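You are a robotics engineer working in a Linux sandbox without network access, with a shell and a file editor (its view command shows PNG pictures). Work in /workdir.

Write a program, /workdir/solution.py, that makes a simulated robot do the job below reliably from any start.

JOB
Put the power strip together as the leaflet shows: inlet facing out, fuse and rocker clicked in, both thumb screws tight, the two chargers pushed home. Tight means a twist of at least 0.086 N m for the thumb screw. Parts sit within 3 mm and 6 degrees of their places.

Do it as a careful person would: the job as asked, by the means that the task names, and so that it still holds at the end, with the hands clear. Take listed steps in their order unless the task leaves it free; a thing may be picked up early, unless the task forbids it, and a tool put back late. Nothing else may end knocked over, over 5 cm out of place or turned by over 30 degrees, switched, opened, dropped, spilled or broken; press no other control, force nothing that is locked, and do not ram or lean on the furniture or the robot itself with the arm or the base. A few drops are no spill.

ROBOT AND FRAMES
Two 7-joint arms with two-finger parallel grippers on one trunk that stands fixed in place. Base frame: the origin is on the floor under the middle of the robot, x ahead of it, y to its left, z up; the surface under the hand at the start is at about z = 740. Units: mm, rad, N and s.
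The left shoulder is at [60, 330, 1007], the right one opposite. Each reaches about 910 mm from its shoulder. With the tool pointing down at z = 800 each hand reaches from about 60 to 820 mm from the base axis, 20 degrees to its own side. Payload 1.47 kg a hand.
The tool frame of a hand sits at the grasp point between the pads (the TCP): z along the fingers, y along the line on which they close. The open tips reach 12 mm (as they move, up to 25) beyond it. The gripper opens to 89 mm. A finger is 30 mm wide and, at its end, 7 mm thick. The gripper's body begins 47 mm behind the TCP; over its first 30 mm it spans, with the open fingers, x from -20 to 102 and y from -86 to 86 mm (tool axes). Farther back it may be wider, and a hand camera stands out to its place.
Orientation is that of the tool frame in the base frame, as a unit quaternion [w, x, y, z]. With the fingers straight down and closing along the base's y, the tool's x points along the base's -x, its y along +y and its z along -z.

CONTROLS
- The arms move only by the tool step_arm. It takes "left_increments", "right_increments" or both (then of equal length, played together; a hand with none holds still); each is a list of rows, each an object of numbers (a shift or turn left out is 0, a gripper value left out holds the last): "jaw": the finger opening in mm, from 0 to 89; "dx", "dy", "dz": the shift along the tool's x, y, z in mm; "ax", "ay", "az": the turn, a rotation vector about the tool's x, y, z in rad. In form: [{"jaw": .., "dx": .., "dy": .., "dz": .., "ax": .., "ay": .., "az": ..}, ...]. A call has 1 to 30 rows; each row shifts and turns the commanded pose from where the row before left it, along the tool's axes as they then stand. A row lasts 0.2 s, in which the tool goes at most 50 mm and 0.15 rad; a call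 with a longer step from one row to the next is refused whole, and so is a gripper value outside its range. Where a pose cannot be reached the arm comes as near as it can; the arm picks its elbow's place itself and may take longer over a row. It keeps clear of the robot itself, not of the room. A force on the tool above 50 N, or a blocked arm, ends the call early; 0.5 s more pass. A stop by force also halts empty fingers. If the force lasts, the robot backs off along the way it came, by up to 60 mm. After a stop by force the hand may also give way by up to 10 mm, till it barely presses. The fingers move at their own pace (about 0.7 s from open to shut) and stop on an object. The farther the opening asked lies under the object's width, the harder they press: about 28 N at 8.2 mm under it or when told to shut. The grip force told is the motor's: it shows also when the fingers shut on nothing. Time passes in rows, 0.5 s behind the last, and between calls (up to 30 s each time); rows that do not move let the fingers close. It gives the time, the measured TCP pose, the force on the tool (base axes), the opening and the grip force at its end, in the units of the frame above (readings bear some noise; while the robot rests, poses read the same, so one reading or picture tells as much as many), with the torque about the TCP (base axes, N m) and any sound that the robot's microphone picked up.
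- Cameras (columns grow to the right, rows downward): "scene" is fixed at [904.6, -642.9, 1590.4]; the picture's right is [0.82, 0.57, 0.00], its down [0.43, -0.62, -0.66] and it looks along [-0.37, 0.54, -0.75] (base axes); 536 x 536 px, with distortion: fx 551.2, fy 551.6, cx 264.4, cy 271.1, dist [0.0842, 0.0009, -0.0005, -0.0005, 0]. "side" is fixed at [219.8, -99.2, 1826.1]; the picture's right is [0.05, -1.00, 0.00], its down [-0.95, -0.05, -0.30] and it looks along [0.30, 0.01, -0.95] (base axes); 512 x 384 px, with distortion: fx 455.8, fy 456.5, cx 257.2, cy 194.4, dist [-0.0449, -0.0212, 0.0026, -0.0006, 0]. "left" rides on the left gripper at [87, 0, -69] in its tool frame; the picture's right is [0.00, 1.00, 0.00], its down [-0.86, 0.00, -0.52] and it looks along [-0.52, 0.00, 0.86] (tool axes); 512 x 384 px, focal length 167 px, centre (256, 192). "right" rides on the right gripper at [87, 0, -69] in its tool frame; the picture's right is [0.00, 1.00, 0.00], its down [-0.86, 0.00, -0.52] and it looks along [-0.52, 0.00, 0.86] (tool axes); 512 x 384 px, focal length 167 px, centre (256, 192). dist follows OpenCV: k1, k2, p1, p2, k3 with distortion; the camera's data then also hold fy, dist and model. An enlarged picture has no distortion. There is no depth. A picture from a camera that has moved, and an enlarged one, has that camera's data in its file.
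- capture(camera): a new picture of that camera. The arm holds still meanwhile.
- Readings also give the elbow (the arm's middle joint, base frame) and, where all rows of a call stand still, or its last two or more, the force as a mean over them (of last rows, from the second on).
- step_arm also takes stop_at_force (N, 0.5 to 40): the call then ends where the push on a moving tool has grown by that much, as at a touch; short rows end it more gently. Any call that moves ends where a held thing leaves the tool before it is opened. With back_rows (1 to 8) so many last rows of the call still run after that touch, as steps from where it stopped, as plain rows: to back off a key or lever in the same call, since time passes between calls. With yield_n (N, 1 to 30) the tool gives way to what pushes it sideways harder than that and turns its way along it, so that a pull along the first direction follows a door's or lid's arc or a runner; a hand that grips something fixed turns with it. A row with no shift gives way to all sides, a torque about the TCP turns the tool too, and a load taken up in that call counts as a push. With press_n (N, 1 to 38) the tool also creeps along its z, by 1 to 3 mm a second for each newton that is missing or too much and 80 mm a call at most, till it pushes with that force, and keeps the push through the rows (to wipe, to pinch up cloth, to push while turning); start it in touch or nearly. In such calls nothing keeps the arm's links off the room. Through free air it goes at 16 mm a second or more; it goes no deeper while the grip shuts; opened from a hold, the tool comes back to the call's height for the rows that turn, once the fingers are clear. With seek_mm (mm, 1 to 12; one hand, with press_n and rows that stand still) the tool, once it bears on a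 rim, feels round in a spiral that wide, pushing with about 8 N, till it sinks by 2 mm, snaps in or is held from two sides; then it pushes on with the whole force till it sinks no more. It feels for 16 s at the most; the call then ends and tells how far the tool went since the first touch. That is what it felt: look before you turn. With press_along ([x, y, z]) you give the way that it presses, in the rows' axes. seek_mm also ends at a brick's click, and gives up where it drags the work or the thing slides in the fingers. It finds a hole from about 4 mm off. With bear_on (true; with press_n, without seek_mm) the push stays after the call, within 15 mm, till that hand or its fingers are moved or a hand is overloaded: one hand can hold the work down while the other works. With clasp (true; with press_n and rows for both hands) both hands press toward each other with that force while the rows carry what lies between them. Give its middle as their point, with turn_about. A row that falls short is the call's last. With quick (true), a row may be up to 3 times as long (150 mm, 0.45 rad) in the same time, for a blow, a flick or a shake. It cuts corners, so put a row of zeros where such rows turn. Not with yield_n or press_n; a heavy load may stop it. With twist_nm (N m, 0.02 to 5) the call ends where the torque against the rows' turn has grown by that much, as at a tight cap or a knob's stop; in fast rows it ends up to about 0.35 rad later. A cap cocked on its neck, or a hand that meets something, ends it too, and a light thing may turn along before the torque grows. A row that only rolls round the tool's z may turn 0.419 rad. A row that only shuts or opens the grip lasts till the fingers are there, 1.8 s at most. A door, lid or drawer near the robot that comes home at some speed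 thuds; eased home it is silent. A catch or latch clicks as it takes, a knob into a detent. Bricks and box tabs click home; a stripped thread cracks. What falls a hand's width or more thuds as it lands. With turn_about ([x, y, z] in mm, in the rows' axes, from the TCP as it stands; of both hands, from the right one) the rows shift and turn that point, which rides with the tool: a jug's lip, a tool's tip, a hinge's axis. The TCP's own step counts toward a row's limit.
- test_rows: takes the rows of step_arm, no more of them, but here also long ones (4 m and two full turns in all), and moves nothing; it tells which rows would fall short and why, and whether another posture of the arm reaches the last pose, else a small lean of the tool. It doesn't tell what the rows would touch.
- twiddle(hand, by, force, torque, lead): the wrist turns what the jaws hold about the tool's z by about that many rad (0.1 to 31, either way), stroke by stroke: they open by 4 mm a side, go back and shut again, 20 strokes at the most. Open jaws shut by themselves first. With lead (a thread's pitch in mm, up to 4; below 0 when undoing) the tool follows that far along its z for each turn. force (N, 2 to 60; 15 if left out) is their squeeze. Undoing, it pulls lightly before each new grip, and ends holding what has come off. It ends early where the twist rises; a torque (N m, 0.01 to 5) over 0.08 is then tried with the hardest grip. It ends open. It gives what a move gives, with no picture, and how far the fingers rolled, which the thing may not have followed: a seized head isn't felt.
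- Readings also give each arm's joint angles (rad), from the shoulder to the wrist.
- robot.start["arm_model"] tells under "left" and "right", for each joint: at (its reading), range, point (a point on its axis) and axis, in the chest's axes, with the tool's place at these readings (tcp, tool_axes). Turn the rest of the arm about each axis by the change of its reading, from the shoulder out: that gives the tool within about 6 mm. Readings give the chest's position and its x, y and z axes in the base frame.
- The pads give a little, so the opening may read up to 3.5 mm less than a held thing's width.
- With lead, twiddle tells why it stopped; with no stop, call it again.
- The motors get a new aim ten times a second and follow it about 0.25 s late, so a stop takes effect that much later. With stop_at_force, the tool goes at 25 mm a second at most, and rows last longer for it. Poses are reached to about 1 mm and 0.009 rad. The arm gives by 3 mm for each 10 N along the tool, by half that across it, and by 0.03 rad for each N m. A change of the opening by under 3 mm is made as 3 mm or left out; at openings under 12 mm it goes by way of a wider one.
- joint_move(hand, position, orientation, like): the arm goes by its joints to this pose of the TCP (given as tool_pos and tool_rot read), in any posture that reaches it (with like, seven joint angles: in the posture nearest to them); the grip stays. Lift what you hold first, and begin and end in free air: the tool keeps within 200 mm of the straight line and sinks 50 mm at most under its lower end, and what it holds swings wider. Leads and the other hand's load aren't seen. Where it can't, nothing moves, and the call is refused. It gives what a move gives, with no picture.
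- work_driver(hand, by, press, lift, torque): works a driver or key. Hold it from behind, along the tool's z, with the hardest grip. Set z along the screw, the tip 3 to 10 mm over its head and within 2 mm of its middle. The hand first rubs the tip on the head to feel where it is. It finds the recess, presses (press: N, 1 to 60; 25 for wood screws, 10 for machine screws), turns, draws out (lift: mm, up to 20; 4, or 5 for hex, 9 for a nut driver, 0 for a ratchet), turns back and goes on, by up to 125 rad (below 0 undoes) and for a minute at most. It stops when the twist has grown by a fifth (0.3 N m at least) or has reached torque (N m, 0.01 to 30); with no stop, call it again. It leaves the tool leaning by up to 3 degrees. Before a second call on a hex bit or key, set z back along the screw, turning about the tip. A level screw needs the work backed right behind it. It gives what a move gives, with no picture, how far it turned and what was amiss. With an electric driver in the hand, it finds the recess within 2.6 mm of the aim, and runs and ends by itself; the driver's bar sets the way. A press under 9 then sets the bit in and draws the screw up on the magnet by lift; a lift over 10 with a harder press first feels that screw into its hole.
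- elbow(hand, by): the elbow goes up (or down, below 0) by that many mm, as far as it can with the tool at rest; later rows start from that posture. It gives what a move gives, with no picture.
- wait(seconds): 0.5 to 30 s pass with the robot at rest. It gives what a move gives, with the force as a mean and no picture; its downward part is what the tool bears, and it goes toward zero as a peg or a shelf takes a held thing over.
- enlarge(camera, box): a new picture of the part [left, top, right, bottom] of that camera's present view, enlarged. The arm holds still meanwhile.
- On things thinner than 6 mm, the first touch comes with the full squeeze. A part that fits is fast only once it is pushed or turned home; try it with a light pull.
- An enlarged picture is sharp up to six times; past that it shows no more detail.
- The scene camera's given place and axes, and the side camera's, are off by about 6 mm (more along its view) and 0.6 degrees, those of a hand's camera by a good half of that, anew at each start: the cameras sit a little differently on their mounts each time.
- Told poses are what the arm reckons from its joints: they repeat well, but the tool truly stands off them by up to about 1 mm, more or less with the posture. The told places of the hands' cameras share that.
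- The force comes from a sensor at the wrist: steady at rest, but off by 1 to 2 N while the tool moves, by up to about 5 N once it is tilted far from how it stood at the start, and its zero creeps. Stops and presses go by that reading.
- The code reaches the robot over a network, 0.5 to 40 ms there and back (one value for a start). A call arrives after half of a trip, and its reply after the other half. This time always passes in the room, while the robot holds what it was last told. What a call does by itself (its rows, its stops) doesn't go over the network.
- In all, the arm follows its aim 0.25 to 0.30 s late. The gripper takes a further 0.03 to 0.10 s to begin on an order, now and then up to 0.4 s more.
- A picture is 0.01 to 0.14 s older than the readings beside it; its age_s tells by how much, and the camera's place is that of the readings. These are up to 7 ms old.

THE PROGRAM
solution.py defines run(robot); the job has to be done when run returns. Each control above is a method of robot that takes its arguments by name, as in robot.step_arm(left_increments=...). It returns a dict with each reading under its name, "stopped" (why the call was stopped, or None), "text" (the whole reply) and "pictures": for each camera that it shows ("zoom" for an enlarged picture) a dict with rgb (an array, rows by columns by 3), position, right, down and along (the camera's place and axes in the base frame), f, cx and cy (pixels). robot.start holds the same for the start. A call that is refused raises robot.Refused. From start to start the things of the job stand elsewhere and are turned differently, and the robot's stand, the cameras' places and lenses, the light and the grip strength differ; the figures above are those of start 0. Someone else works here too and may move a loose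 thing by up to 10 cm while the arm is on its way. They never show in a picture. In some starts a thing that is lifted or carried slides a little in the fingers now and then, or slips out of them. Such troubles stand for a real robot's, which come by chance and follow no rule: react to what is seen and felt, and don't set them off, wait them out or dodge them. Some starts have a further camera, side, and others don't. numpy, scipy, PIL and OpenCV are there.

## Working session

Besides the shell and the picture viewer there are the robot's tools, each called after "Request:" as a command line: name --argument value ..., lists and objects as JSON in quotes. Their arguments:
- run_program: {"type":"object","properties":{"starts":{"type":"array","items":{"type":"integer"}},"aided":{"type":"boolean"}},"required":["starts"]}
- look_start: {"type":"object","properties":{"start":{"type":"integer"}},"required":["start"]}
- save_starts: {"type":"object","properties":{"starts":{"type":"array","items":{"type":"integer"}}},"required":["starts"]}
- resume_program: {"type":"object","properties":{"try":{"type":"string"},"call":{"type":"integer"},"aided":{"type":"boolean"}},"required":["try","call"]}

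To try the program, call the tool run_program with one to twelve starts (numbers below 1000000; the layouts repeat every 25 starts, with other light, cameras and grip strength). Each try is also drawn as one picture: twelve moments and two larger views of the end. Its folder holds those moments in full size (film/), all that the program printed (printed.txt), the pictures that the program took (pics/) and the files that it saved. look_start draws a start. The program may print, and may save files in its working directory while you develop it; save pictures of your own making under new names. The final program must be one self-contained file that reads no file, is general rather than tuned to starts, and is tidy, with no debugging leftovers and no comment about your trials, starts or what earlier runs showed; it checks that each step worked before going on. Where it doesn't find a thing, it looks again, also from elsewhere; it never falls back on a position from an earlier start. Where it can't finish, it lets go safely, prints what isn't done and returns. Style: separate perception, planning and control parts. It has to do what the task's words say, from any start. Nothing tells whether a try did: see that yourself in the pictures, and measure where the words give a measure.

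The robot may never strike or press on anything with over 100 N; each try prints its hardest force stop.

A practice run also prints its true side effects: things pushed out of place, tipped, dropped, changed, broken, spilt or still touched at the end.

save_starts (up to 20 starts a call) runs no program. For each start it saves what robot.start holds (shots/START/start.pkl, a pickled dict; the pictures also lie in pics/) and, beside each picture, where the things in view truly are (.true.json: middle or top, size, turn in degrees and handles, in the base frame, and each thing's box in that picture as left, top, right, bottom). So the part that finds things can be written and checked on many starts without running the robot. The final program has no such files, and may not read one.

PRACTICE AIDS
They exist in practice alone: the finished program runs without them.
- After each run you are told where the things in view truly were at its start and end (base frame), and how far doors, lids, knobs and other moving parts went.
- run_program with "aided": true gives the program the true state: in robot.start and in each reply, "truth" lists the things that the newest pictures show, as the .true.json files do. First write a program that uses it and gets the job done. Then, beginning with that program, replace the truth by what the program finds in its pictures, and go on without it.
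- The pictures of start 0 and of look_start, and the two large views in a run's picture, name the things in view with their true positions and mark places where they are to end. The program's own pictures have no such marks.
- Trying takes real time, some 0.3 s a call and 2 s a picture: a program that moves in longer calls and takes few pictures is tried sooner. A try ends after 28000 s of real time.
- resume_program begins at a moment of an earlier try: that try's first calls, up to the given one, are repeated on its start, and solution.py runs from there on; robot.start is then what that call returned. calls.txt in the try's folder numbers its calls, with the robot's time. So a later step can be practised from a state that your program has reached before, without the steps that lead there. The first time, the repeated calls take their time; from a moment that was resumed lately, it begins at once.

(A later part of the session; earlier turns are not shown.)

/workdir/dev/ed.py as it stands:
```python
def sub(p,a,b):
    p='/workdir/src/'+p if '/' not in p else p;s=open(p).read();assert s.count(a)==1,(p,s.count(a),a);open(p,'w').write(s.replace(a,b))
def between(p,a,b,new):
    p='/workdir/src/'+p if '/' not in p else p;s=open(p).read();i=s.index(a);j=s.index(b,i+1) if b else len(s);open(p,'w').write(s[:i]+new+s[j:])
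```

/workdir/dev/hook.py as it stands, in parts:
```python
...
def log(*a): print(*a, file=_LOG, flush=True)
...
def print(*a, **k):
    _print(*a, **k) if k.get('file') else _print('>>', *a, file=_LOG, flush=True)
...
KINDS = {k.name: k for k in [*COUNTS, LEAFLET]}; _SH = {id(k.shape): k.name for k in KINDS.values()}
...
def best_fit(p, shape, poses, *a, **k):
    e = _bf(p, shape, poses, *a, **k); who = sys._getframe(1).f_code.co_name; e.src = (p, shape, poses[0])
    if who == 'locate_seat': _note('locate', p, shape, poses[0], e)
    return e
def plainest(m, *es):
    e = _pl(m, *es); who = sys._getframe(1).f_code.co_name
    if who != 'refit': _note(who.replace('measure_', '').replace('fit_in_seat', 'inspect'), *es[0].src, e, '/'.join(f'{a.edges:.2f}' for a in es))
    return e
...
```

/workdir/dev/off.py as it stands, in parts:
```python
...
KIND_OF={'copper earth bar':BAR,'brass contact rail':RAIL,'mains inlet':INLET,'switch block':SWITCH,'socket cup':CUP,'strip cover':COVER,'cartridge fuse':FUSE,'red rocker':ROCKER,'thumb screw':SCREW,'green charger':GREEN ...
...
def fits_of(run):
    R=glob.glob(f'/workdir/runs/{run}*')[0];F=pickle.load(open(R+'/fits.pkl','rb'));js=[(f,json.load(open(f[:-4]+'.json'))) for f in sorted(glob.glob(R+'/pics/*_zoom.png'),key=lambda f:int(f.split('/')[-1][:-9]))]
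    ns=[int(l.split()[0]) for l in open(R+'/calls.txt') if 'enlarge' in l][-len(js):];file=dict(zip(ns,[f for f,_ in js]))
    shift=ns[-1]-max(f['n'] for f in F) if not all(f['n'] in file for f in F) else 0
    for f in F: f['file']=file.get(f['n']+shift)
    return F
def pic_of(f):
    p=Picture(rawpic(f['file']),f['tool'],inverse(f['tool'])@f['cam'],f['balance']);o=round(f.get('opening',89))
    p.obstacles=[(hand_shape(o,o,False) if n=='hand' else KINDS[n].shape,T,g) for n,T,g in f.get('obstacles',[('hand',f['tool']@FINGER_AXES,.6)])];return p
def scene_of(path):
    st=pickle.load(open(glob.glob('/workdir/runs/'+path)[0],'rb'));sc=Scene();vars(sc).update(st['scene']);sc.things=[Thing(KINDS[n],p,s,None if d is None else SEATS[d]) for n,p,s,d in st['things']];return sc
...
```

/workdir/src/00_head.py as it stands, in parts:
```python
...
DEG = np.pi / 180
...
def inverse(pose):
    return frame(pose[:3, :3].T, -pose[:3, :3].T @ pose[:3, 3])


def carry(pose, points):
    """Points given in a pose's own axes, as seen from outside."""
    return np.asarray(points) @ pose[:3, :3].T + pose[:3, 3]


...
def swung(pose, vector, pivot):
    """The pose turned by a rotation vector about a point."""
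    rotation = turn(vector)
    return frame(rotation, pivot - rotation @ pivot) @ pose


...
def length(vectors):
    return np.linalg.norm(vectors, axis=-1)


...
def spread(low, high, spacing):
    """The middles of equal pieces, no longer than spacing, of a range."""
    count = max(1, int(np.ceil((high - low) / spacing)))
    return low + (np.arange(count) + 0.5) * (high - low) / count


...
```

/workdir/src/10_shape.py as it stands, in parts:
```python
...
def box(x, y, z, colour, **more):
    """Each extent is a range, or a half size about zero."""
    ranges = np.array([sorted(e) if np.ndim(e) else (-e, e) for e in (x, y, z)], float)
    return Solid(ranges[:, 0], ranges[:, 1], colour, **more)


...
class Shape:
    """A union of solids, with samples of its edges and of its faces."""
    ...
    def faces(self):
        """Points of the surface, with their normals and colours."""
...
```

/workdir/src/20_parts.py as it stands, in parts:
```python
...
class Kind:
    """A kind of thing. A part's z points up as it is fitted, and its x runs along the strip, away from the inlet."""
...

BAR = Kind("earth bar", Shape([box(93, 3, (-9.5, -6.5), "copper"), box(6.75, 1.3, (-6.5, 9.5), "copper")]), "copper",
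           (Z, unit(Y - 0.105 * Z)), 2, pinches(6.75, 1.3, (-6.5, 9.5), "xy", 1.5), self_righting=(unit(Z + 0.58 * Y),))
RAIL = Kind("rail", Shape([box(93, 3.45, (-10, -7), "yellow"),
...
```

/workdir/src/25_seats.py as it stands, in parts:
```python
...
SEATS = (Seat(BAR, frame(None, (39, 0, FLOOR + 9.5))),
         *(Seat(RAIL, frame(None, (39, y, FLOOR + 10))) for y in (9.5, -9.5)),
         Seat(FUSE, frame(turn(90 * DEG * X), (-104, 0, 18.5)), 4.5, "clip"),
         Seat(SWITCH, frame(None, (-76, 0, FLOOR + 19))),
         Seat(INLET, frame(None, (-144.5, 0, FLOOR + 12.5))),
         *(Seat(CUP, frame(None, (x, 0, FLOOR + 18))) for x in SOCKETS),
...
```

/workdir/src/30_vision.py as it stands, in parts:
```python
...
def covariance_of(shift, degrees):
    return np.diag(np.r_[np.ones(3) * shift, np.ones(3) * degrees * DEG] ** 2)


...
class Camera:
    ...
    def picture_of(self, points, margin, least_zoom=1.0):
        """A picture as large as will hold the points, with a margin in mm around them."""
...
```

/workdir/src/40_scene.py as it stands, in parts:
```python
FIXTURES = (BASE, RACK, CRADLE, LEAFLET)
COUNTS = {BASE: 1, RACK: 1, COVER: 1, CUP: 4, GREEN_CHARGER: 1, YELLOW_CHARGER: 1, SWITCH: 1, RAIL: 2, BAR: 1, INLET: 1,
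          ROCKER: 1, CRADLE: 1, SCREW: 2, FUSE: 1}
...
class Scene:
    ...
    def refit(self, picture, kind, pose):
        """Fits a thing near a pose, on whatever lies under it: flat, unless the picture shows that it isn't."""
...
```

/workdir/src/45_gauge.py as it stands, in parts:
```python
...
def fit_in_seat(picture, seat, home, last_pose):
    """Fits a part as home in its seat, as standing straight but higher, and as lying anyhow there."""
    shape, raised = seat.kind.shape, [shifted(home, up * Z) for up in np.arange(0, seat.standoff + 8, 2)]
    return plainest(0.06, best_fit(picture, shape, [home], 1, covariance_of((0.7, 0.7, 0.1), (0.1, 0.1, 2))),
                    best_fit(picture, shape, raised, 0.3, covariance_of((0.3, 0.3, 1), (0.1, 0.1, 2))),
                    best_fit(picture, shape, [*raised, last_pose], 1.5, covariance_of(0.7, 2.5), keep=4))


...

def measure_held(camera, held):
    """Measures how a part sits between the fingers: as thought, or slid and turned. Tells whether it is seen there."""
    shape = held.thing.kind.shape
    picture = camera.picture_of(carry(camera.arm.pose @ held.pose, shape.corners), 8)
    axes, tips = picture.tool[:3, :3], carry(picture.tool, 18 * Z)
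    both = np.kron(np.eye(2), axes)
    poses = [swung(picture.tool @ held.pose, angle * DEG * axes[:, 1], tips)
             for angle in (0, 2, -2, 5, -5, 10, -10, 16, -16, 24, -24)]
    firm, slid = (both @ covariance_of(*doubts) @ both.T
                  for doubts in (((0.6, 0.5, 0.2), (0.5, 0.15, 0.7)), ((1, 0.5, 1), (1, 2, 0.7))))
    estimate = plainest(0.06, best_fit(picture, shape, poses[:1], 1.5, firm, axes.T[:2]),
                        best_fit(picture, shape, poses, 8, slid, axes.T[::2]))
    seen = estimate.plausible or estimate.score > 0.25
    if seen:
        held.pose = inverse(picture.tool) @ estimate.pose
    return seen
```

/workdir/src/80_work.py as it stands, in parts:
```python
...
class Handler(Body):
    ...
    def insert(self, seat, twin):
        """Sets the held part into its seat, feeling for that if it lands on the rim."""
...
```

View /workdir/v/b.png

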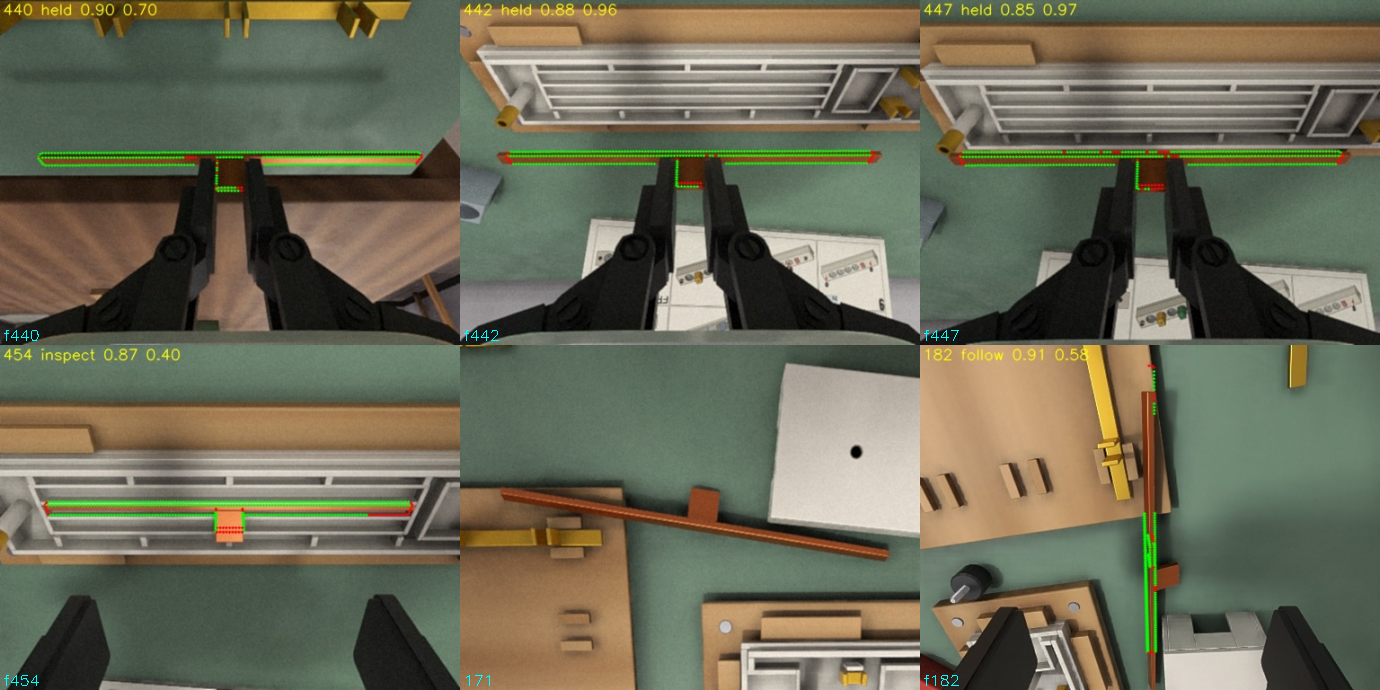

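View /workdir/v/a.png

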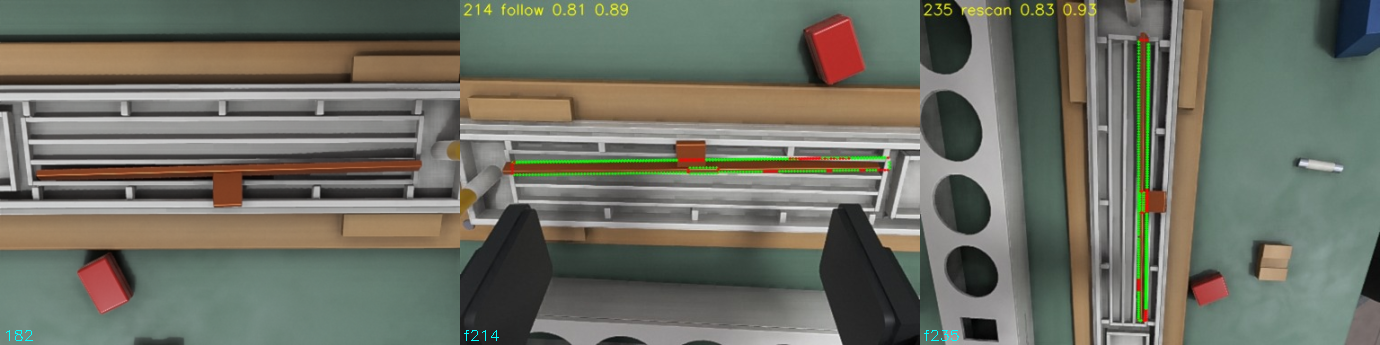

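```bash
cd /workdir && sed -n '/^class Shape/,$p' src/10_shape.py; grep -n "^def " src/10_shape.py src/00_head.py; for d in runs/019* runs/022* runs/024*; do grep -B2 -A14 "held thing left" $d/log.txt | grep "held thing left\|TRUE\|>>" | head -7 | cut -c1-105 | sed "s/^/${d: -4} /"; done
```

```text
class Shape:
    """A union of solids, with samples of its edges and of its faces."""

    def __init__(self, solids, spacing=1.5, printed_outline=()):
        self.solids, self.spacing, self.printed_outline = solids, spacing, np.array(printed_outline)
        low = np.array([s.low + 0.45 * s.bevel for s in solids])
        high = np.array([s.high - 0.45 * s.bevel for s in solids])
        self.middles, self.halves = np.float32((low + high) / 2), np.float32((high - low) / 2)
        self.round = np.array([s.round for s in solids])
        self.signs = np.array([-1 if s.hollow else 1 for s in solids], np.float32)
        self.low, self.high = np.min([s.low for s in solids], 0), np.max([s.high for s in solids], 0)
        self.corners = corners_of(self)
        self.radius = length(self.corners).max()

    @cached_property
    def edges(self):
        """Rows of a point, a tangent, the normals of the two faces there and the radius that joins them."""
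        rows = []
        for solid in self.solids:
            middle, half = (solid.low + solid.high) / 2, (solid.high - solid.low) / 2
            radius = half[0] if solid.round else solid.bevel
            for i, j, k in ((2, 0, 1),) if solid.round else ((0, 1, 2), (1, 2, 0), (2, 0, 1)):
                for a, b in itertools.product((1, -1), repeat=2) if not (solid.hollow and radius) else ():
                    tangent, first, second = np.eye(3)[[i, j, k]] * [[1], [a], [b]]
                    corner = middle + first * (half[j] - radius) + second * (half[k] - radius)
                    rows += [np.r_[corner + s * tangent, tangent, first, second, radius, radius + solid.bevel]
                             for s in spread(solid.bevel - half[i], half[i] - solid.bevel, self.spacing)]
            for angle in spread(0, 2 * np.pi, min(self.spacing / half[0], 0.5)) if solid.round else ():
                out = np.array([np.cos(angle), np.sin(angle), 0])
                rows += [np.r_[middle + (half - 0.35 * solid.bevel) * (out + cap), np.cross(Z, out), out, cap, 0,
                               solid.bevel] for cap in (Z, -Z)]
        rows = np.array(rows)
        quarters = np.array([self.colour_at(rows[:, :3] + 0.07 * (a * rows[:, 6:9] + b * rows[:, 9:12]))
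                             for a, b in itertools.product((1, -1), repeat=2)])
        filled = (quarters != "").sum(0)
        two_colours = np.array([len(set(colours) - {""}) > 1 for colours in quarters.T])
        rows = list(rows[(rows[:, 13] > 0) | (filled == 1) | (two_colours & (filled < 4)), :13])
        for start, end in zip(self.printed_outline, np.roll(self.printed_outline, -1, 0)):
            rows += [np.r_[start + s * unit(end - start), unit(end - start), Z, Z, 0]
                     for s in spread(0, length(end - start), self.spacing)]
        return np.array(rows)

    @cached_property
    def faces(self):
        """Points of the surface, with their normals and colours."""
        rows, spacing = [], 2 * self.spacing
        for solid in self.solids:
            middle, half = (solid.low + solid.high) / 2, (solid.high - solid.low) / 2
            sign, inner = -1 if solid.hollow else 1, half - solid.bevel
            for i, side in itertools.product((2,) if solid.round else range(3), (1, -1)):
                steps = [[side * half[k]] if k == i else spread(-inner[k], inner[k], spacing) for k in range(3)]
                rows += [(*(middle + p), *(sign * side * np.eye(3)[i]), solid.bevel)
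                         for p in itertools.product(*steps) if not solid.round or length(p[:2]) < 0.9 * half[0]]
            for angle in spread(0, 2 * np.pi, min(spacing / half[0], 0.8)) if solid.round else ():
                out = np.array([np.cos(angle), np.sin(angle), 0])
                rows += [(*(middle + half * out + z * Z), *(sign * out), solid.bevel)
                         for z in spread(-inner[2], inner[2], spacing)]
        points, normals, bevel = np.split(np.array(rows), (3, 6), axis=1)
        colours = self.colour_at(points - (0.05 + 0.45 * bevel) * normals)
        bare = (colours != "") & (self.colour_at(points + 0.05 * normals) == "")
        return points[bare], normals[bare], np.where(self.printed(points), "print", colours)[bare]

    @cached_property
    def points(self):
        edges = self.edges[:, :3] + self.edges[:, 12:] * unit(self.edges[:, 6:9] + self.edges[:, 9:12])
        return np.vstack([edges, self.faces[0]])

    def printed(self, points):
        """Whether each point lies on the mark that is printed on the top, or on its outline."""
        if not len(self.printed_outline):
            return np.zeros(len(points), bool)
        outline = np.float32(self.printed_outline[:, :2])
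        return np.array([z > self.high[2] - 0.1 and cv2.pointPolygonTest(outline, (x, y), True) > -0.1
                         for x, y, z in points], bool)

    def colour_at(self, points):
        """The colour of the material at each point, "" in the air."""
        scaled = np.abs(points[:, None] - self.middles) / self.halves
        inside = (scaled.max(2) < 1) & (~self.round | (length(scaled[..., :2]) < 1))
        names = np.array([s.colour for s in self.solids])
        return np.where(inside @ self.signs > 0, names[(inside & (self.signs > 0)).argmax(1)], "")

    def gap_to(self, points, most):
        """The least distance, if under most, from the points to the shape with its hollows filled."""
        points = np.float32(points[((points > self.low - most) & (points < self.high + most)).all(1)])
        x, y, z = (np.abs(points[:, i] - self.middles[:, i, None]) for i in range(3))
        x[self.round], y[self.round] = np.hypot(x[self.round], y[self.round]), 0
        squares = sum(np.maximum(away - self.halves[:, i, None], 0) ** 2 for i, away in enumerate((x, y, z)))
        return float(np.sqrt(squares.min(initial=most ** 2)))

    def hides(self, points, eye, grown):
        """Whether material, grown by so much, lies between each point and the eye."""
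        halves = np.maximum(self.halves + np.minimum(grown * self.signs, grown)[:, None], 0.01).T[..., None]
        start = np.float32(eye - self.middles).T[..., None] / halves
        way = np.float32(points - eye).T[:, None] / halves + 1e-9
        enter, leave = (-np.sign(way) - start) / way, (np.sign(way) - start) / way
        enter, leave = np.maximum(enter.max(0), 0), np.minimum(leave.min(0), 1)
        start, way = start[:2, self.round], way[:2, self.round]
        nearest = -(start * way).sum(0) / (way ** 2).sum(0)
        half_chord = np.sqrt(np.maximum(1 - ((start + nearest * way) ** 2).sum(0), 0) / (way ** 2).sum(0))
        enter[self.round] = np.maximum(enter[self.round], nearest - half_chord)
        leave[self.round] = np.minimum(leave[self.round], nearest + half_chord)
        return self.signs @ np.maximum(leave - enter, 0) * length(points - eye) > 0.1

    def edges_facing(self, eye):
        """Points and tangents of the sharp edges, and of the outlines of the rounded ones."""
        points, tangents, first, second, radius = np.split(self.edges, (3, 6, 9, 12), axis=1)
        sight = eye - points - dot(eye - points, tangents)[:, None] * tangents
        sine = np.minimum(radius / length(sight)[:, None], 1)
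        rows = [np.hstack([points, tangents])[radius[:, 0] == 0]]
        for side in (1, -1):
            out = radius * (side * np.sqrt(1 - sine ** 2) * unit(np.cross(tangents, sight)) + sine * unit(sight))
            rows.append(np.hstack([points + out, tangents])[(dot(out, first) > 0) & (dot(out, second) > 0)])
        return np.split(np.vstack(rows), 2, axis=1)


src/10_shape.py:16:def box(x, y, z, colour, **more):
src/10_shape.py:22:def rod(x, y, radius, z, colour, **more):
src/10_shape.py:26:def around(middle, half):
src/10_shape.py:30:def mirrored(axis, *solids):
src/10_shape.py:36:def corners_of(extent):
src/00_head.py:30:def turn(vector):
src/00_head.py:35:def turn_vector(matrix):
src/00_head.py:39:def frame(rotation=None, origin=(0, 0, 0)):
src/00_head.py:47:def inverse(pose):
src/00_head.py:51:def carry(pose, points):
src/00_head.py:56:def shifted(pose, by):
src/00_head.py:60:def swung(pose, vector, pivot):
src/00_head.py:66:def nudged(pose, step):
src/00_head.py:71:def offset(pose, origin):
src/00_head.py:76:def length(vectors):
src/00_head.py:80:def unit(vectors):
src/00_head.py:84:def dot(a, b):
src/00_head.py:88:def heading(vector):
src/00_head.py:92:def spread(low, high, spacing):
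src/00_head.py:98:def within(values, low, high):
src/00_head.py:102:def some_of(count, most):
src/00_head.py:107:def aligning(a, b):
1404   #217 t235.6 step l n4 j  [620.3 235.2 815.2] F [0.3 0.  0.1] w 0.0 22.6  stopped in row 4 (left hand): 
1404 >> rail: the part slipped from the fingers
1404   TRUE brass contact rail [630. 213. 759.  95.   1.]
1404   #247 t271.2 step l n4 j  [619.2 235.9 816. ] F [ 0.2  0.  -0.2] w 0.0 22.4  stopped in row 4 (left hand
1404 >> rail: the part slipped from the fingers
1404   TRUE brass contact rail [629. 213. 759.  95.   1.]
1406   TRUE brass contact rail [562. 243. 788. -95.   2.]
1406   #208 t221.8 join l n0 j  [550.1 -40.1 845.6] F [-3.4 -4.5  0. ] w 0.0 22.8 dq 0.14 stopped (left hand):
1406 >> rail: the part slipped from the fingers
1406   TRUE brass contact rail [599.  16. 743. -88.  90.]
1406   TRUE green charger [625. 118. 758. -75.  91.]
1433   TRUE brass contact rail [505.  23. 798.  -2.   0.]
1433   #200 t180.1 join r n0 j  [528.7  23.4 866. ] F [ 0.2  0.1 -0.2] w 0.0 21.6 dq 0.00 stopped (right hand)
1433 >> rail: the part slipped from the fingers
1433   #201 t180.5 step r n4 j  [528.7  23.4 865.8] F [ 0.2  0.1 -0.3] w 0.0 22.0  stopped in row 1 (right han
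1433   TRUE brass contact rail [511.  22. 750.  -2.   0.]
1436   TRUE copper earth bar [605. 274. 788.  78.   0.]
1436   #158 t115.5 join l n0 j  [653.4  28.7 832.4] F [ 1.5 -1.  -1.5] w 0.0 23.5 dq 0.48 stopped (left hand):
1436 >> earth bar: the part slipped from the fingers
1436   TRUE copper earth bar [675.  48. 746.  81. 115.]
1440   #402 t451.1 join r n0 j  [ 608.8 -303.3  849.7] F [-0.1 -0.4  0.7] w 0.0 22.5 dq 2.38 stopped (right ha
1440 >> socket cup: the part slipped from the fingers
1440   TRUE socket cup [ 668. -337.  758.  -81.  180.]
1440   TRUE strip cover [695. 380. 786. 180.   0.]
1440   #577 t670.6 join l n0 j  [693.7 381.9 835.8] F [ 0.1 -0.2 -0.7] w 0.0 22.2 dq 0.01 stopped (left hand):
1440 >> cover: the part slipped from the fingers
1440   TRUE strip cover [700. 394. 756. 175.   0.]
1443   #168 t113.7 join r n0 j  [ 584.6 -118.4  848.8] F [0.2 0.2 0.3] w 0.0 22.4 dq 0.00 stopped (right hand)
1443 >> earth bar: the part slipped from the fingers
1443   TRUE copper earth bar [ 569. -121.  762.   91.   67.]
1443   #334 t264.0 step l n3 j0.0  [ 573.  -121.6  790.6] F [0.2 1.1 2.2] w 0.0 21.5  stopped in row 3 (left h
1443 >> earth bar: a move fell short: stopped in row 3 (left hand): the held thing left the tool; the commande
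1443   #335 t264.9 step l n5 j  [ 573.3 -121.4  801.3] F [0.  1.1 0.7] w 0.0 22.4  stopped in row 3 (left hand
1443   TRUE copper earth bar [ 569. -120.  762.   91.   67.]
1444   TRUE brass contact rail [ 775.  137.  780. -116.    0.]
1444   #170 t184.7 join l n0 j  [756.2 120.1 846.8] F [ 0.   0.4 -0.2] w 0.0 23.0 dq 0.01 stopped (left hand):
1444 >> rail: the part slipped from the fingers
1444   TRUE brass contact rail [ 778.  138.  750. -115.    0.]
1444   #363 t514.2 step r n7 j  [ 790.3 -495.9  859. ] F [ 0.5 -0.5 -0.3] w 11.2 3.2  stopped in row 7 (right 
1444 >> socket cup: the part slipped from the fingers
1444   TRUE socket cup [ 768. -420.  758.  100.  180.]
1447   TRUE socket cup [ 406. -354.  788.   48.    0.]
1447   #377 t463.6 join r n0 j  [ 469.5 -340.9  853.1] F [0.1 1.1 1. ] w 0.0 22.5 dq 2.36 stopped (right hand)
1447 >> socket cup: the part slipped from the fingers
1447   TRUE socket cup [ 463. -328.  758.  105.    0.]
```

```bash
cd /workdir && cat > dev/stats.py <<'E'
# per kind: edge scores of fits of a sort, right vs wrong (by TRUE lines)
import re,glob,sys,numpy as np,collections
NM={'copper earth bar':'earth bar','brass contact rail':'rail','mains inlet':'inlet','strip cover':'cover','cartridge fuse':'fuse','red rocker':'rocker'}
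def rows(pat,who):
  for d in sorted(sum((glob.glob(f'/workdir/runs/{p}*') for p in pat.split(',')),[])):
    T=collections.defaultdict(list)
    for l in open(d+'/log.txt'):
        if m:=re.match(r'  TRUE (.*) \[(.*)\]',l): T[NM.get(m[1],m[1])].append(np.array(m[2].split(),float))
        if m:=re.match(rf'  fit#(\d+) ({who}) (.*) e([\d.-]+) c([\d.]+) seen([\d.]+) d \[(.*?)\] \[(.*?)\] at \[(.*?)\] ?(.*)',l):
            p=np.array(m[9].split(),float);k=m[3]
            if T[k]: t=min(T[k],key=lambda t:np.linalg.norm(t[:3]-p));yield d[-13:].replace('_start',':'),int(m[1]),k,float(m[4]),float(m[5]),float(m[6]),np.linalg.norm(t[:3]-p),m[7],m[8],m[10]
if __name__=='__main__':
  R=list(rows(sys.argv[1],sys.argv[2]));lim=float(sys.argv[3])
  for k in sorted({r[2] for r in R}):
    g=np.array([r[3:6] for r in R if r[2]==k and r[6]<lim]);print(k,len(g),'e',np.percentile(g[:,0],(0,2,10,50)).round(2),'c',np.percentile(g[:,1],(0,10,50)).round(2),'wrong:',' '.join(f'{r[0][4:]}#{r[1]}:{r[3]:.2f}/{r[6]:.0f}' for r in R if r[2]==k and r[6]>=lim)[:400])
E
python3 dev/stats.py 019,022,024 held 3; python3 - <<'E'
import sys;sys.path.insert(0,'/workdir/dev')
from stats import *
for r in rows('019,022,024','held'):
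    a,b=map(float,r[9].split('/'))
    if b-0.06>a: print(r[0][4:],r[1],r[2][:6],r[9],'err %.1f'%r[6],np.array(r[7].split(),float).round(1),np.array(r[8].split(),float).round(0))
E
```

```text
cover 82 e [0.74 0.75 0.8  0.85] c [0.81 0.9  0.95] wrong: 1424#377:0.87/3 1432#469:0.92/3 1432#473:0.92/3
earth bar 70 e [0.67 0.75 0.84 0.91] c [0.41 0.77 0.91] wrong: 1409#159:0.88/4 1432#165:0.89/4 1432#170:0.84/5 1436#400:0.91/4 1436#403:0.96/4 1436#442:0.88/6 1436#447:0.85/6 1444#124:0.76/3 1444#127:0.78/3
fuse 70 e [0.5  0.54 0.63 0.72] c [0.72 0.79 0.89] wrong: 
green charger 90 e [0.58 0.59 0.61 0.8 ] c [0.33 0.59 0.86] wrong: 1432#791:0.75/5 1432#795:0.78/3 1440#833:0.50/7 1440#838:0.51/16 1440#840:0.33/8 1440#843:0.47/24 1440#846:0.40/13
inlet 66 e [0.78 0.8  0.84 0.91] c [0.5  0.58 0.63] wrong: 1421#267:0.80/3
rail 189 e [0.67 0.7  0.74 0.82] c [0.73 0.83 0.95] wrong: 
rocker 89 e [0.79 0.79 0.86 0.91] c [0.59 0.81 1.  ] wrong: 
socket cup 332 e [0.55 0.62 0.65 0.71] c [0.48 0.76 0.91] wrong: 1432#426:0.66/3
switch block 69 e [0.78 0.78 0.85 0.9 ] c [0.62 0.7  0.75] wrong: 
thumb screw 202 e [0.67 0.71 0.74 0.81] c [0.36 0.6  0.88] wrong: 
yellow charger 68 e [0.5  0.59 0.67 0.8 ] c [0.49 0.81 0.96] wrong: 1421#609:0.76/12 1421#616:0.87/3 1432#847:0.67/3 1447#661:0.31/20
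1401 400 inlet 0.82/0.88 err 1.7 [-0.4  0.   0.8] [-0.  1. -0.]
1401 529 rocker 0.77/0.91 err 1.0 [-0.9  0.   0.2] [ 0.  2. -0.]
1401 532 rocker 0.79/0.93 err 0.9 [ 0.6  0.  -0.8] [0. 1. 0.]
1402 259 switch 0.79/0.89 err 0.9 [-0.8  0.   0.8] [0. 1. 0.]
1402 282 inlet 0.86/0.93 err 0.9 [-0.1 -0.   0.2] [-0.  0. -0.]
1402 430 rocker 0.73/0.86 err 0.9 [0.5 0.1 0.5] [-1.  4.  0.]
1404 302 fuse 0.64/0.71 err 1.3 [-0.4  0.   0.6] [ -0. -10.  -0.]
1404 388 switch 0.83/0.92 err 0.4 [-0.3 -0.   0.4] [0. 1. 0.]
1404 535 rocker 0.66/0.89 err 0.7 [-0.3 -0.   1.4] [-0.  1.  0.]
1404 538 rocker 0.74/0.92 err 1.4 [ 0.6  0.  -0.8] [ 0.  2. -0.]
1405 267 switch 0.86/0.93 err 1.0 [-1.1  0.   1. ] [-0.  0. -0.]
1405 458 rocker 0.69/0.85 err 0.8 [ 0.  -0.  -0.7] [ 0.  4. -0.]
1405 608 green  0.60/0.66 err 1.2 [ 0.1  0.  -0.2] [-0.  0.  0.]
1405 612 green  0.70/0.79 err 0.7 [ 1.2  0.1 -0.5] [ 0.  2. -0.]
1409 159 earth  0.77/0.88 err 3.6 [3.1 0.  1.7] [ -0. -25.  -0.]
1409 327 inlet 0.70/0.85 err 1.5 [-0.6  0.   1.5] [-0.  1. -0.]
1409 438 cover 0.66/0.92 err 0.7 [ 0.7 -0.8 -0.4] [13. -0.  7.]
1409 461 rocker 0.64/0.89 err 0.3 [-0.1 -0.  -0.7] [ 0.  5. -0.]
1412 238 fuse 0.71/0.81 err 0.8 [-0.  -0.   0.1] [ -0. -24.   0.]
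1412 312 inlet 0.76/0.91 err 2.2 [-0.9 -0.   0.9] [0. 1. 0.]
1412 440 rocker 0.81/0.90 err 0.6 [-0.1  0.   0.7] [-0.  2.  0.]
1412 562 green  0.70/0.77 err 0.4 [-0.  -0.1  0.5] [1. 2. 0.]
1415 310 inlet 0.86/0.93 err 0.7 [-1.6 -0.   0.5] [ 0.  1. -0.]
1415 338 socket 0.34/0.75 err 1.3 [-0.   0.1  3.9] [-0. -1. -0.]
1415 554 green  0.40/0.60 err 0.9 [ 1.5 -0.  -2.4] [ 1. -0.  0.]
1415 601 green  0.81/0.88 err 0.7 [ 1.9  0.3 -0. ] [-1.  1. -1.]
1415 686 green  0.48/0.59 err 0.4 [ 0.6  0.  -2.1] [ 1.  2. -0.]
1415 703 green  0.50/0.63 err 1.2 [ 1.   0.1 -1.8] [-1.  2.  0.]
1415 720 green  0.45/0.62 err 0.6 [ 1.2  0.  -2.5] [-1.  1. -0.]
1415 737 green  0.52/0.60 err 1.0 [ 1.2  0.  -1.3] [-1.  1. -0.]
1415 754 green  0.52/0.65 err 0.9 [ 1.1  0.  -1.4] [-1.  2. -0.]
1415 821 green  0.80/0.91 err 0.4 [-0.4 -0.2 -0.7] [1. 2. 0.]
1415 969 green  0.78/0.87 err 1.4 [-0.1 -0.3 -0.5] [0. 2. 1.]
1415 985 rocker 0.59/0.93 err 0.8 [0.2 0.  0.6] [-0.  3. -0.]
1415 1000 rocker 0.66/0.90 err 2.7 [-0.5 -0.2  2.9] [ 0. -1. -0.]
1415 1015 rocker 0.66/0.93 err 0.8 [-1.6 -0.   2. ] [ 0.  0. -0.]
1415 1030 rocker 0.68/0.93 err 1.5 [-1.5 -0.   1.9] [-0.  0.  0.]
1415 1069 rocker 0.71/0.80 err 0.6 [-0.7  0.  -0.4] [ 0.  3. -0.]
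1415 1088 yellow 0.75/0.82 err 0.7 [ 0.5 -0.  -0.2] [-1.  1. -1.]
1415 1103 rocker 0.59/0.89 err 0.8 [-0.2 -0.  -0.3] [-0.  3.  0.]
1415 1119 rocker 0.65/0.83 err 0.5 [-0.3  0.  -0.4] [-0.  3.  0.]
1415 1135 rocker 0.52/0.87 err 0.4 [-0.3  0.  -0.2] [-1.  3.  0.]
1415 1151 rocker 0.62/0.87 err 0.3 [ 0.6 -0.   0.5] [-1.  3.  0.]
1415 1196 rocker 0.71/0.93 err 1.2 [-0.7 -0.   2. ] [0. 0. 0.]
1417 441 rocker 0.72/0.91 err 1.2 [ 0.9  0.2 -1.2] [ 0.  3. -0.]
1417 592 yellow 0.61/0.69 err 0.9 [-0.1  0.1  0.4] [ 0.  1. -0.]
1421 317 socket 0.62/0.68 err 0.7 [ 0.1 -0.1  0.2] [0. 1. 0.]
1421 423 rocker 0.65/0.92 err 2.4 [ 0.5  0.  -1.8] [0. 3. 0.]
1421 571 green  0.48/0.94 err 1.2 [-8.4  0.3  5.4] [-0. -4. -0.]
1421 605 yellow 0.48/0.89 err 2.2 [ 1.7  0.1 -3.2] [-0. -0.  0.]
1421 609 yellow 0.65/0.76 err 12.1 [ 3.6 -0.1 -3.3] [ 0.  7. -0.]
1421 611 yellow 0.76/0.85 err 2.7 [-8.   0.1  5.2] [ 0. -9.  0.]
1424 270 inlet 0.83/0.89 err 1.0 [-0.6  0.   0.9] [-0.  1.  0.]
1424 443 rocker 0.72/0.92 err 1.1 [ 0.5  0.  -0.7] [0. 3. 0.]
1424 561 green  0.71/0.88 err 1.0 [ 1.4 -0.4 -1. ] [0. 2. 1.]
1424 576 green  0.52/0.89 err 2.0 [ 2.4 -0.  -3.4] [-0.  0.  0.]
1424 583 green  0.81/0.88 err 0.9 [-0.8 -0.2  0.8] [-1. -1. -0.]
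1431 234 fuse 0.84/0.91 err 0.9 [-0.6 -0.  -0.5] [ 0. -5. -0.]
1431 286 inlet 0.80/0.91 err 0.8 [-0.2 -0.   0.7] [-0.  1. -0.]
1431 312 socket 0.62/0.68 err 0.7 [ 0.1 -0.1  0.2] [-0. -0.  0.]
1431 421 rocker 0.77/0.91 err 0.4 [ 0.7  0.  -1. ] [-0.  3.  0.]
1432 165 earth  0.79/0.89 err 3.9 [ 2.  -0.1  2.8] [  0. -26.   0.]
1432 358 inlet 0.78/0.90 err 1.7 [-1.7 -0.   1. ] [-0.  2.  0.]
1432 533 cover 0.77/0.86 err 0.6 [ 0.   0.1 -0.3] [-0. -2.  0.]
1432 592 rocker 0.63/0.86 err 1.6 [ 1.3 -0.1 -0.4] [ -0. -23.   0.]
1432 610 rocker 0.69/0.90 err 1.6 [-2.2  0.   1.5] [-0.  0.  0.]
1432 791 green  0.64/0.75 err 4.5 [-0.   0.2  0.2] [0. 3. 0.]
1433 432 inlet 0.75/0.83 err 1.7 [-1.2 -0.1  0.2] [-0.  1.  0.]
1433 618 rocker 0.62/0.88 err 1.7 [ 0.6 -0.1  0.2] [-0.  2.  0.]
1433 632 rocker 0.73/0.92 err 1.0 [-1.1 -0.   0.6] [ 0. -3.  0.]
1433 640 rocker 0.77/0.94 err 1.7 [-0.4 -0.  -0.4] [ 0. -2. -0.]
1433 764 green  0.77/0.86 err 0.6 [ 1.   0.2 -1.2] [-0.  2. -1.]
1433 826 yellow 0.51/0.59 err 2.6 [ 1.1 -0.1 -1.8] [ 0.  1. -0.]
1435 266 inlet 0.84/0.93 err 0.9 [-1.3  0.   0.8] [-0.  1.  0.]
1435 355 socket 0.63/0.72 err 0.7 [0.1 0.1 0.1] [-0. -1. -0.]
1435 397 rocker 0.59/0.88 err 0.5 [-0.9  0.   0.7] [-0.  2. -0.]
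1436 400 earth  0.50/0.91 err 4.4 [-1.8  0.1  3.7] [  0. -21.  -1.]
1436 442 earth  0.80/0.88 err 6.0 [-2.9  0.1  4.7] [-0. -4. -0.]
1436 472 rail 0.68/0.75 err 1.0 [ 0.  -0.  -1.1] [ 1. -1. -1.]
1436 540 rail 0.82/0.88 err 1.2 [-0.9 -0.3 -0.7] [ 1. -0. -0.]
1436 600 rail 0.57/0.78 err 0.6 [ 0.2  0.3 -1.6] [-2. -2.  0.]
1436 735 rail 0.72/0.88 err 0.5 [-0.1  0.2 -1.4] [-2. -3. -1.]
1436 841 rail 0.72/0.81 err 0.6 [ 0.5 -0.1 -1.3] [ 2. -1.  0.]
1436 977 inlet 0.85/0.93 err 0.4 [-0.1  0.   0.4] [0. 1. 0.]
1436 1329 switch 0.67/0.79 err 2.0 [-2.1  0.1  2.2] [ 1. -0. -0.]
1436 1364 socket 0.50/0.70 err 0.7 [2.  0.  1.2] [0. 3. 0.]
1438 470 rocker 0.71/0.88 err 1.7 [-1.2  0.   1.2] [ 0.  2. -0.]
1438 649 yellow 0.75/0.84 err 0.9 [-0.6  0.2  1.3] [ 0.  1. -0.]
1439 245 switch 0.82/0.90 err 1.2 [-0.6  0.   1.1] [0. 1. 0.]
1439 266 inlet 0.83/0.94 err 1.2 [-0.6  0.   0.3] [-0.  1. -0.]
1439 393 rocker 0.71/0.91 err 0.7 [ 0.8  0.  -0.6] [ 0.  3. -0.]
1439 540 green  0.68/0.79 err 0.9 [ 0.8 -0.  -0.4] [ 0.  3. -0.]
1440 167 earth  0.83/0.89 err 1.2 [ 0.  -0.6  0. ] [-0.  0. -0.]
1440 333 inlet 0.75/0.93 err 1.0 [-0.1 -0.   1.4] [ 0.  1. -0.]
1440 656 rocker 0.61/0.93 err 1.1 [ 0.1 -0.  -0.3] [ 0.  3. -0.]
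1440 833 green  0.12/0.50 err 6.8 [-5.6  0.3 -4.2] [-1.  6.  0.]
1440 838 green  0.44/0.51 err 15.7 [-7.8 -0.1  5.5] [-0. -3. -1.]
1440 843 green  0.35/0.47 err 24.0 [-7.7  0.   4.9] [-2. -7. -1.]
1440 846 green  0.29/0.40 err 12.5 [ 2.9 -0.1  0.9] [ 0.  4. -1.]
1444 220 fuse 0.69/0.79 err 0.6 [ 0.5 -0.  -0.5] [  0. -24.   0.]
1444 344 socket 0.49/0.71 err 0.5 [0.2 0.1 2.6] [-0.  0. -0.]
1444 415 socket 0.41/0.75 err 1.2 [-11.    0.1   7.2] [-0. -1. -0.]
1444 439 cover 0.15/0.86 err 0.6 [ 0.2 -0.1 14.7] [-0.  0. -0.]
1444 464 rocker 0.74/0.94 err 1.3 [ 1.1 -0.2 -1.4] [-0.  3.  0.]
1445 209 fuse 0.65/0.72 err 0.8 [ 0.4 -0.  -0.6] [ -0. -10.  -0.]
1445 297 inlet 0.74/0.81 err 2.0 [-0.8 -0.   1.3] [-0.  1. -0.]
1445 300 inlet 0.79/0.89 err 2.1 [-0.1  0.1  1.4] [-0. -0. -0.]
1445 369 socket 0.32/0.71 err 0.7 [-0.1  0.1  3.7] [-0.  0. -0.]
1445 389 socket 0.64/0.71 err 0.6 [-0.5 -0.   1.2] [ 0. -0.  0.]
1445 434 rocker 0.72/0.94 err 0.5 [ 0.8  0.  -1.1] [-0.  3.  0.]
1445 594 yellow 0.71/0.79 err 2.3 [-0.7  0.2  1.3] [ 0.  1. -0.]
1447 205 fuse 0.74/0.83 err 1.3 [-0.2 -0.  -0.6] [ 0. -5. -0.]
1447 478 rocker 0.63/0.92 err 1.5 [ 1.   0.1 -1.1] [-0.  3.  0.]
1447 619 green  0.69/0.84 err 0.8 [ 1.4  0.2 -1.7] [-1. -0. -0.]
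1447 661 yellow 0.24/0.31 err 20.1 [-15.6   0.3  12.3] [  1. -21.  -1.]
1447 681 yellow 0.77/0.88 err 1.6 [ 2.  -0.1 -1.2] [1. 2. 1.]
1448 226 fuse 0.65/0.73 err 1.1 [ 0.   0.  -0.1] [-0. -5.  0.]
1448 287 inlet 0.86/0.95 err 0.9 [-0.2 -0.1  0.7] [-0.  1.  0.]
1448 416 rocker 0.69/0.92 err 0.7 [-1.3  0.   0.6] [-0.  2. -0.]
1448 565 green  0.61/0.77 err 1.5 [ 0.4 -0.   1.6] [-1. -0.  0.]
```

```bash
cd /workdir && sed -n 1,40p src/10_shape.py; sed -n 88,112p src/00_head.py; cat dev/t_follow.py
```

```text
# ======================================================================================================================
# Models
# ======================================================================================================================

@dataclass
class Solid:
    """A box or an upright cylinder. A hollow one is cut out of the solid that it lies in."""
    low: np.ndarray
    high: np.ndarray
    colour: str
    round: bool = False
    hollow: bool = False
    bevel: float = 0.0


def box(x, y, z, colour, **more):
    """Each extent is a range, or a half size about zero."""
    ranges = np.array([sorted(e) if np.ndim(e) else (-e, e) for e in (x, y, z)], float)
    return Solid(ranges[:, 0], ranges[:, 1], colour, **more)


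def rod(x, y, radius, z, colour, **more):
    return box(around(x, radius), around(y, radius), z, colour, round=True, **more)


def around(middle, half):
    return middle - half, middle + half


def mirrored(axis, *solids):
    """The solids and their mirror images along an axis."""
    return [*solids, *(replace(s, low=np.where(axis, -s.high, s.low), high=np.where(axis, -s.low, s.high))
                       for s in solids)]


def corners_of(extent):
    return np.array(list(itertools.product(*zip(extent.low, extent.high))))


class Shape:
def heading(vector):
    return np.arctan2(vector[1], vector[0])


def spread(low, high, spacing):
    """The middles of equal pieces, no longer than spacing, of a range."""
    count = max(1, int(np.ceil((high - low) / spacing)))
    return low + (np.arange(count) + 0.5) * (high - low) / count


def within(values, low, high):
    return (values > low) & (values < high)


def some_of(count, most):
    """Indices of a fair sample."""
    return np.random.default_rng(0).permutation(count)[:most]


def aligning(a, b):
    """The least rotation vector that takes the direction a to the direction b."""
    axis = np.cross(a, b)
    return unit(axis if length(axis) > 1e-9 else np.cross(a, X + 1e-6 * Y)) * np.arctan2(length(axis), dot(a, b))


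# offline re-test of follow fits: t_follow.py RUN [calls]
exec(open('/workdir/dev/off.py').read())
run=sys.argv[1];R=glob.glob(f'/workdir/runs/{run}*')[0];st=pickle.load(open(R+'/state_0.pkl','rb'));sc=Scene();sc.things=[Thing(KINDS[n],p,s) for n,p,s,d in st['things']]
for f in fits_of(run):
    if f['who']=='follow' and (len(sys.argv)<3 or str(f['n']) in sys.argv[2:]):
        t=time.time();e=sc.refit(pic_of(f),KINDS[f['kind']],f['start']);d=offset(e.pose,f['pose'])
        if len(sys.argv)>2 or length(d[:3])>1 or length(d[3:])>2*DEG: print(f['n'],f['kind'],f"{f['edges']:.2f}>{e.edges:.2f}",d[:3],d[3:]/DEG,e.pose[:3,3],f'{time.time()-t:.1f}s')
```

```bash
cd /workdir && cat > dev/t_kind.py <<'E'
# re-fit recorded pictures of one kind against the truth: t_kind.py RUNS KIND WHO
exec(open('/workdir/dev/off.py').read())
import re
NM={v.name:k for k,v in KIND_OF.items()}
def truths(R,kind):
    T=[];out={}
    for l in open(R+'/log.txt'):
        if m:=re.match(rf'  TRUE {NM[kind]} \[(.*)\]',l): T.append(np.array(m[1].split(),float))
        if m:=re.match(rf'  fit#(\d+) \w+ {kind} ',l): out[int(m[1])]=list(T)
    return out
def cases(runs,kind,whos):
  for R in sorted(sum((glob.glob(f'/workdir/runs/{p}*') for p in runs.split(',')),[])):
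    TT=truths(R,kind);sc=scene_of(R.split('/')[-1]+'/state_*0.pkl');sc.things=[t for t in sc.things if t.kind in FIXTURES]
    for f in fits_of(R.split('/')[-1]):
        if f['kind']==kind and f['who'] in whos and TT.get(f['n']) and f['file']: yield R[-4:],sc,f,TT[f['n']]
if __name__=='__main__':
  kind=sys.argv[2];K=KINDS[kind];E=[];t0=time.time()
  for run,sc,f,T in cases(sys.argv[1],kind,sys.argv[3].split(',')):
    p=pic_of(f);t=T[-1] if COUNTS[K]==1 and length(T[-1][:3]-f['pose'][:3,3])<30 else min(T,key=lambda t:length(t[:3]-f['pose'][:3,3]))
    if f['who']=='held': e=fit_held(p,K.shape,f['start'])
    elif f['who']=='inspect': e=fit_in_seat(p,next(s for s in SEATS if s.kind is K),f['start'],f['start'])
    else: e=sc.refit(p,K,f['start'])
    err=lambda P:(length(P[:3,3]-t[:3]),abs(np.arccos(np.clip(P[2,2],-1,1))/DEG-t[4]))
    a,b=err(f['pose']),err(e.pose);E.append((*a,*b,e.edges,e.score))
    if b[0]>3.5 or b[1]>12: print(run,f['n'],f['who'],'was %.1f %.0f now %.1f %.0f'%(*a,*b),f'e{e.edges:.2f} c{e.colour:.2f} seen{e.seen:.2f} true tilt',t[4])
  E=np.array(E);ok=(E[:,2]<3.5)&(E[:,3]<12);print(len(E),'bad before',((E[:,0]>3.5)|(E[:,1]>12)).sum(),'now',(~ok).sum(),'mean',E[ok,:4].mean(0),'edges',np.percentile(E[ok,4],(0,10,50)),'score',np.percentile(E[ok,5],(0,10,50)),f'{time.time()-t0:.0f}s')
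E
python3 - <<'E'
exec(open('/workdir/dev/ed.py').read())
sub('10_shape.py','''    """A union of solids, with samples of its edges and of its faces."""

    def __init__(self, solids, spacing=1.5, printed_outline=()):
        self.solids, self.spacing, self.printed_outline = solids, spacing, np.array(printed_outline)
''','''    """A union of solids, with samples of its faces and of its edges: at most so many of one, lest it outweigh the rest."""

    def __init__(self, solids, spacing=1.5, printed_outline=(), most_samples=np.inf):
        self.solids, self.spacing, self.most_samples = solids, spacing, most_samples
        self.printed_outline = np.array(printed_outline)
''')
sub('10_shape.py','''                    rows += [np.r_[corner + s * tangent, tangent, first, second, radius, radius + solid.bevel]
                             for s in spread(solid.bevel - half[i], half[i] - solid.bevel, self.spacing)]
''','''                    spacing = max(self.spacing, 2 * half[i] / self.most_samples)
                    rows += [np.r_[corner + s * tangent, tangent, first, second, radius, radius + solid.bevel]
                             for s in spread(solid.bevel - half[i], half[i] - solid.bevel, spacing)]
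''')
sub('20_parts.py','''BAR = Kind("earth bar", Shape([box(93, 3, (-9.5, -6.5), "copper"), box(6.75, 1.3, (-6.5, 9.5), "copper")]), "copper",
''','''BAR = Kind("earth bar", Shape([box(93, 3, (-9.5, -6.5), "copper"), box(6.75, 1.3, (-6.5, 9.5), "copper")], 1,
                              most_samples=30), "copper",
''')
between('45_gauge.py','def measure_held(','','''def fit_held(picture, shape, pose):
    """Fits a part between the fingers: as it is thought to sit, or slid and turned."""
    axes, tips = picture.tool[:3, :3], carry(picture.tool, 18 * Z)
    both = np.kron(np.eye(2), axes)
    firm, loose = (both @ covariance_of(*doubts) @ both.T
                   for doubts in (((0.6, 0.5, 0.2), (0.5, 0.15, 0.7)), ((1, 0.5, 1), (1, 2, 0.7))))
    poses = [swung(pose, angle * DEG * axes[:, 1], tips) for angle in (0, 2, -2, 5, -5, 10, -10, 16, -16, 24, -24)]
    return plainest(0.06, best_fit(picture, shape, poses[:1], 1.5, firm, axes.T[:2]),
                    best_fit(picture, shape, poses, 8, loose, axes.T[::2]))


def measure_held(camera, held):
    """Measures how a part sits between the fingers. Tells whether it is seen there."""
    shape = held.thing.kind.shape
    picture = camera.picture_of(carry(camera.arm.pose @ held.pose, shape.corners), 8)
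    estimate = fit_held(picture, shape, picture.tool @ held.pose)
    seen = estimate.plausible or estimate.score > 0.25
    if seen:
        held.pose = inverse(picture.tool) @ estimate.pose
    return seen
''')
E
sed -i "s/who.replace('measure_', '')/who.replace('fit_held', 'held')/" dev/hook.py
export OMP_NUM_THREADS=1; python3 dev/t_kind.py 019,022,024 'earth bar' held,inspect > /tmp/a.txt & python3 dev/t_kind.py 019,022,024 'earth bar' follow,rescan | tail -30; wait; cat /tmp/a.txt
```

```text
1436 182 follow was 19.3 110 now 29.2 105 e0.86 c0.74 seen0.75 true tilt 115.0
1436 196 rescan was 23.0 107 now 32.4 109 e0.86 c0.69 seen0.75 true tilt 115.0
1436 225 follow was 50.3 104 now 67.8 115 e0.31 c0.09 seen0.80 true tilt 115.0
1436 237 follow was 48.9 106 now 68.2 115 e0.35 c0.09 seen0.80 true tilt 115.0
1436 307 follow was 14.7 83 now 12.2 102 e0.52 c0.87 seen1.00 true tilt 115.0
1436 309 follow was 17.4 66 now 15.3 67 e0.74 c1.00 seen1.00 true tilt 115.0
1436 312 follow was 15.8 54 now 45.7 19 e0.38 c0.34 seen0.87 true tilt 115.0
1436 318 rescan was 29.2 45 now 15.7 19 e0.46 c0.68 seen1.00 true tilt 115.0
1436 382 rescan was 3.7 31 now 3.6 30 e0.77 c0.93 seen1.00 true tilt 115.0
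1436 392 follow was 2.6 20 now 2.1 19 e0.72 c0.49 seen1.00 true tilt 115.0
1443 214 follow was 8.6 47 now 8.7 58 e0.59 c0.90 seen1.00 true tilt 67.0
1443 218 follow was 6.5 56 now 6.7 59 e0.66 c0.69 seen0.87 true tilt 67.0
1443 225 follow was 5.9 54 now 5.9 53 e0.59 c0.55 seen1.00 true tilt 67.0
1443 235 rescan was 8.5 67 now 8.9 67 e0.80 c0.90 seen0.94 true tilt 67.0
1443 248 follow was 6.5 52 now 7.9 53 e0.49 c0.64 seen0.92 true tilt 67.0
1443 268 rescan was 7.1 60 now 27.9 67 e0.67 c0.60 seen0.89 true tilt 67.0
1443 299 follow was 8.2 57 now 8.6 60 e0.65 c0.84 seen1.00 true tilt 67.0
1443 317 rescan was 8.9 67 now 9.0 64 e0.75 c0.88 seen0.95 true tilt 67.0
1443 330 follow was 6.2 67 now 6.6 62 e0.76 c0.74 seen0.73 true tilt 67.0
1443 348 rescan was 8.3 67 now 9.4 62 e0.75 c0.85 seen1.00 true tilt 67.0
1443 360 follow was 9.8 62 now 11.3 59 e0.78 c0.80 seen0.90 true tilt 67.0
1443 364 follow was 9.0 67 now 11.0 61 e0.86 c0.72 seen0.97 true tilt 67.0
1443 382 rescan was 7.2 56 now 8.4 51 e0.85 c0.95 seen1.00 true tilt 56.0
1443 393 follow was 10.0 48 now 19.3 46 e0.78 c0.68 seen0.88 true tilt 56.0
28 bad before 26 now 24 mean [ 1.87 12.    1.    0.97] edges [0.84 0.86 0.92] score [0.68 0.7  0.77] 11s
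1409 162 held was 4.5 25 now 4.6 25 e0.67 c0.98 seen0.86 true tilt 25.0
1432 167 held was 3.8 27 now 3.8 27 e0.77 c1.00 seen0.86 true tilt 27.0
1432 170 held was 4.7 27 now 4.6 27 e0.73 c1.00 seen0.86 true tilt 27.0
1436 403 held was 4.1 1 now 4.0 1 e0.90 c0.92 seen0.63 true tilt 95.0
1436 454 inspect was 5.6 51 now 5.5 51 e0.67 c0.31 seen1.00 true tilt 51.0
1436 522 inspect was 6.0 52 now 6.0 52 e0.69 c0.70 seen1.00 true tilt 52.0
1436 716 inspect was 6.7 90 now 6.8 90 e0.75 c0.70 seen1.00 true tilt 90.0
1436 823 inspect was 6.1 90 now 8.1 90 e0.64 c0.87 seen1.00 true tilt 90.0
1444 135 inspect was 1.2 0 now 4.3 0 e0.86 c0.63 seen1.00 true tilt 0.0
122 bad before 15 now 9 mean [1.4  0.94 1.07 0.71] edges [0.64 0.77 0.86] score [0.4  0.51 0.76] 27s
```

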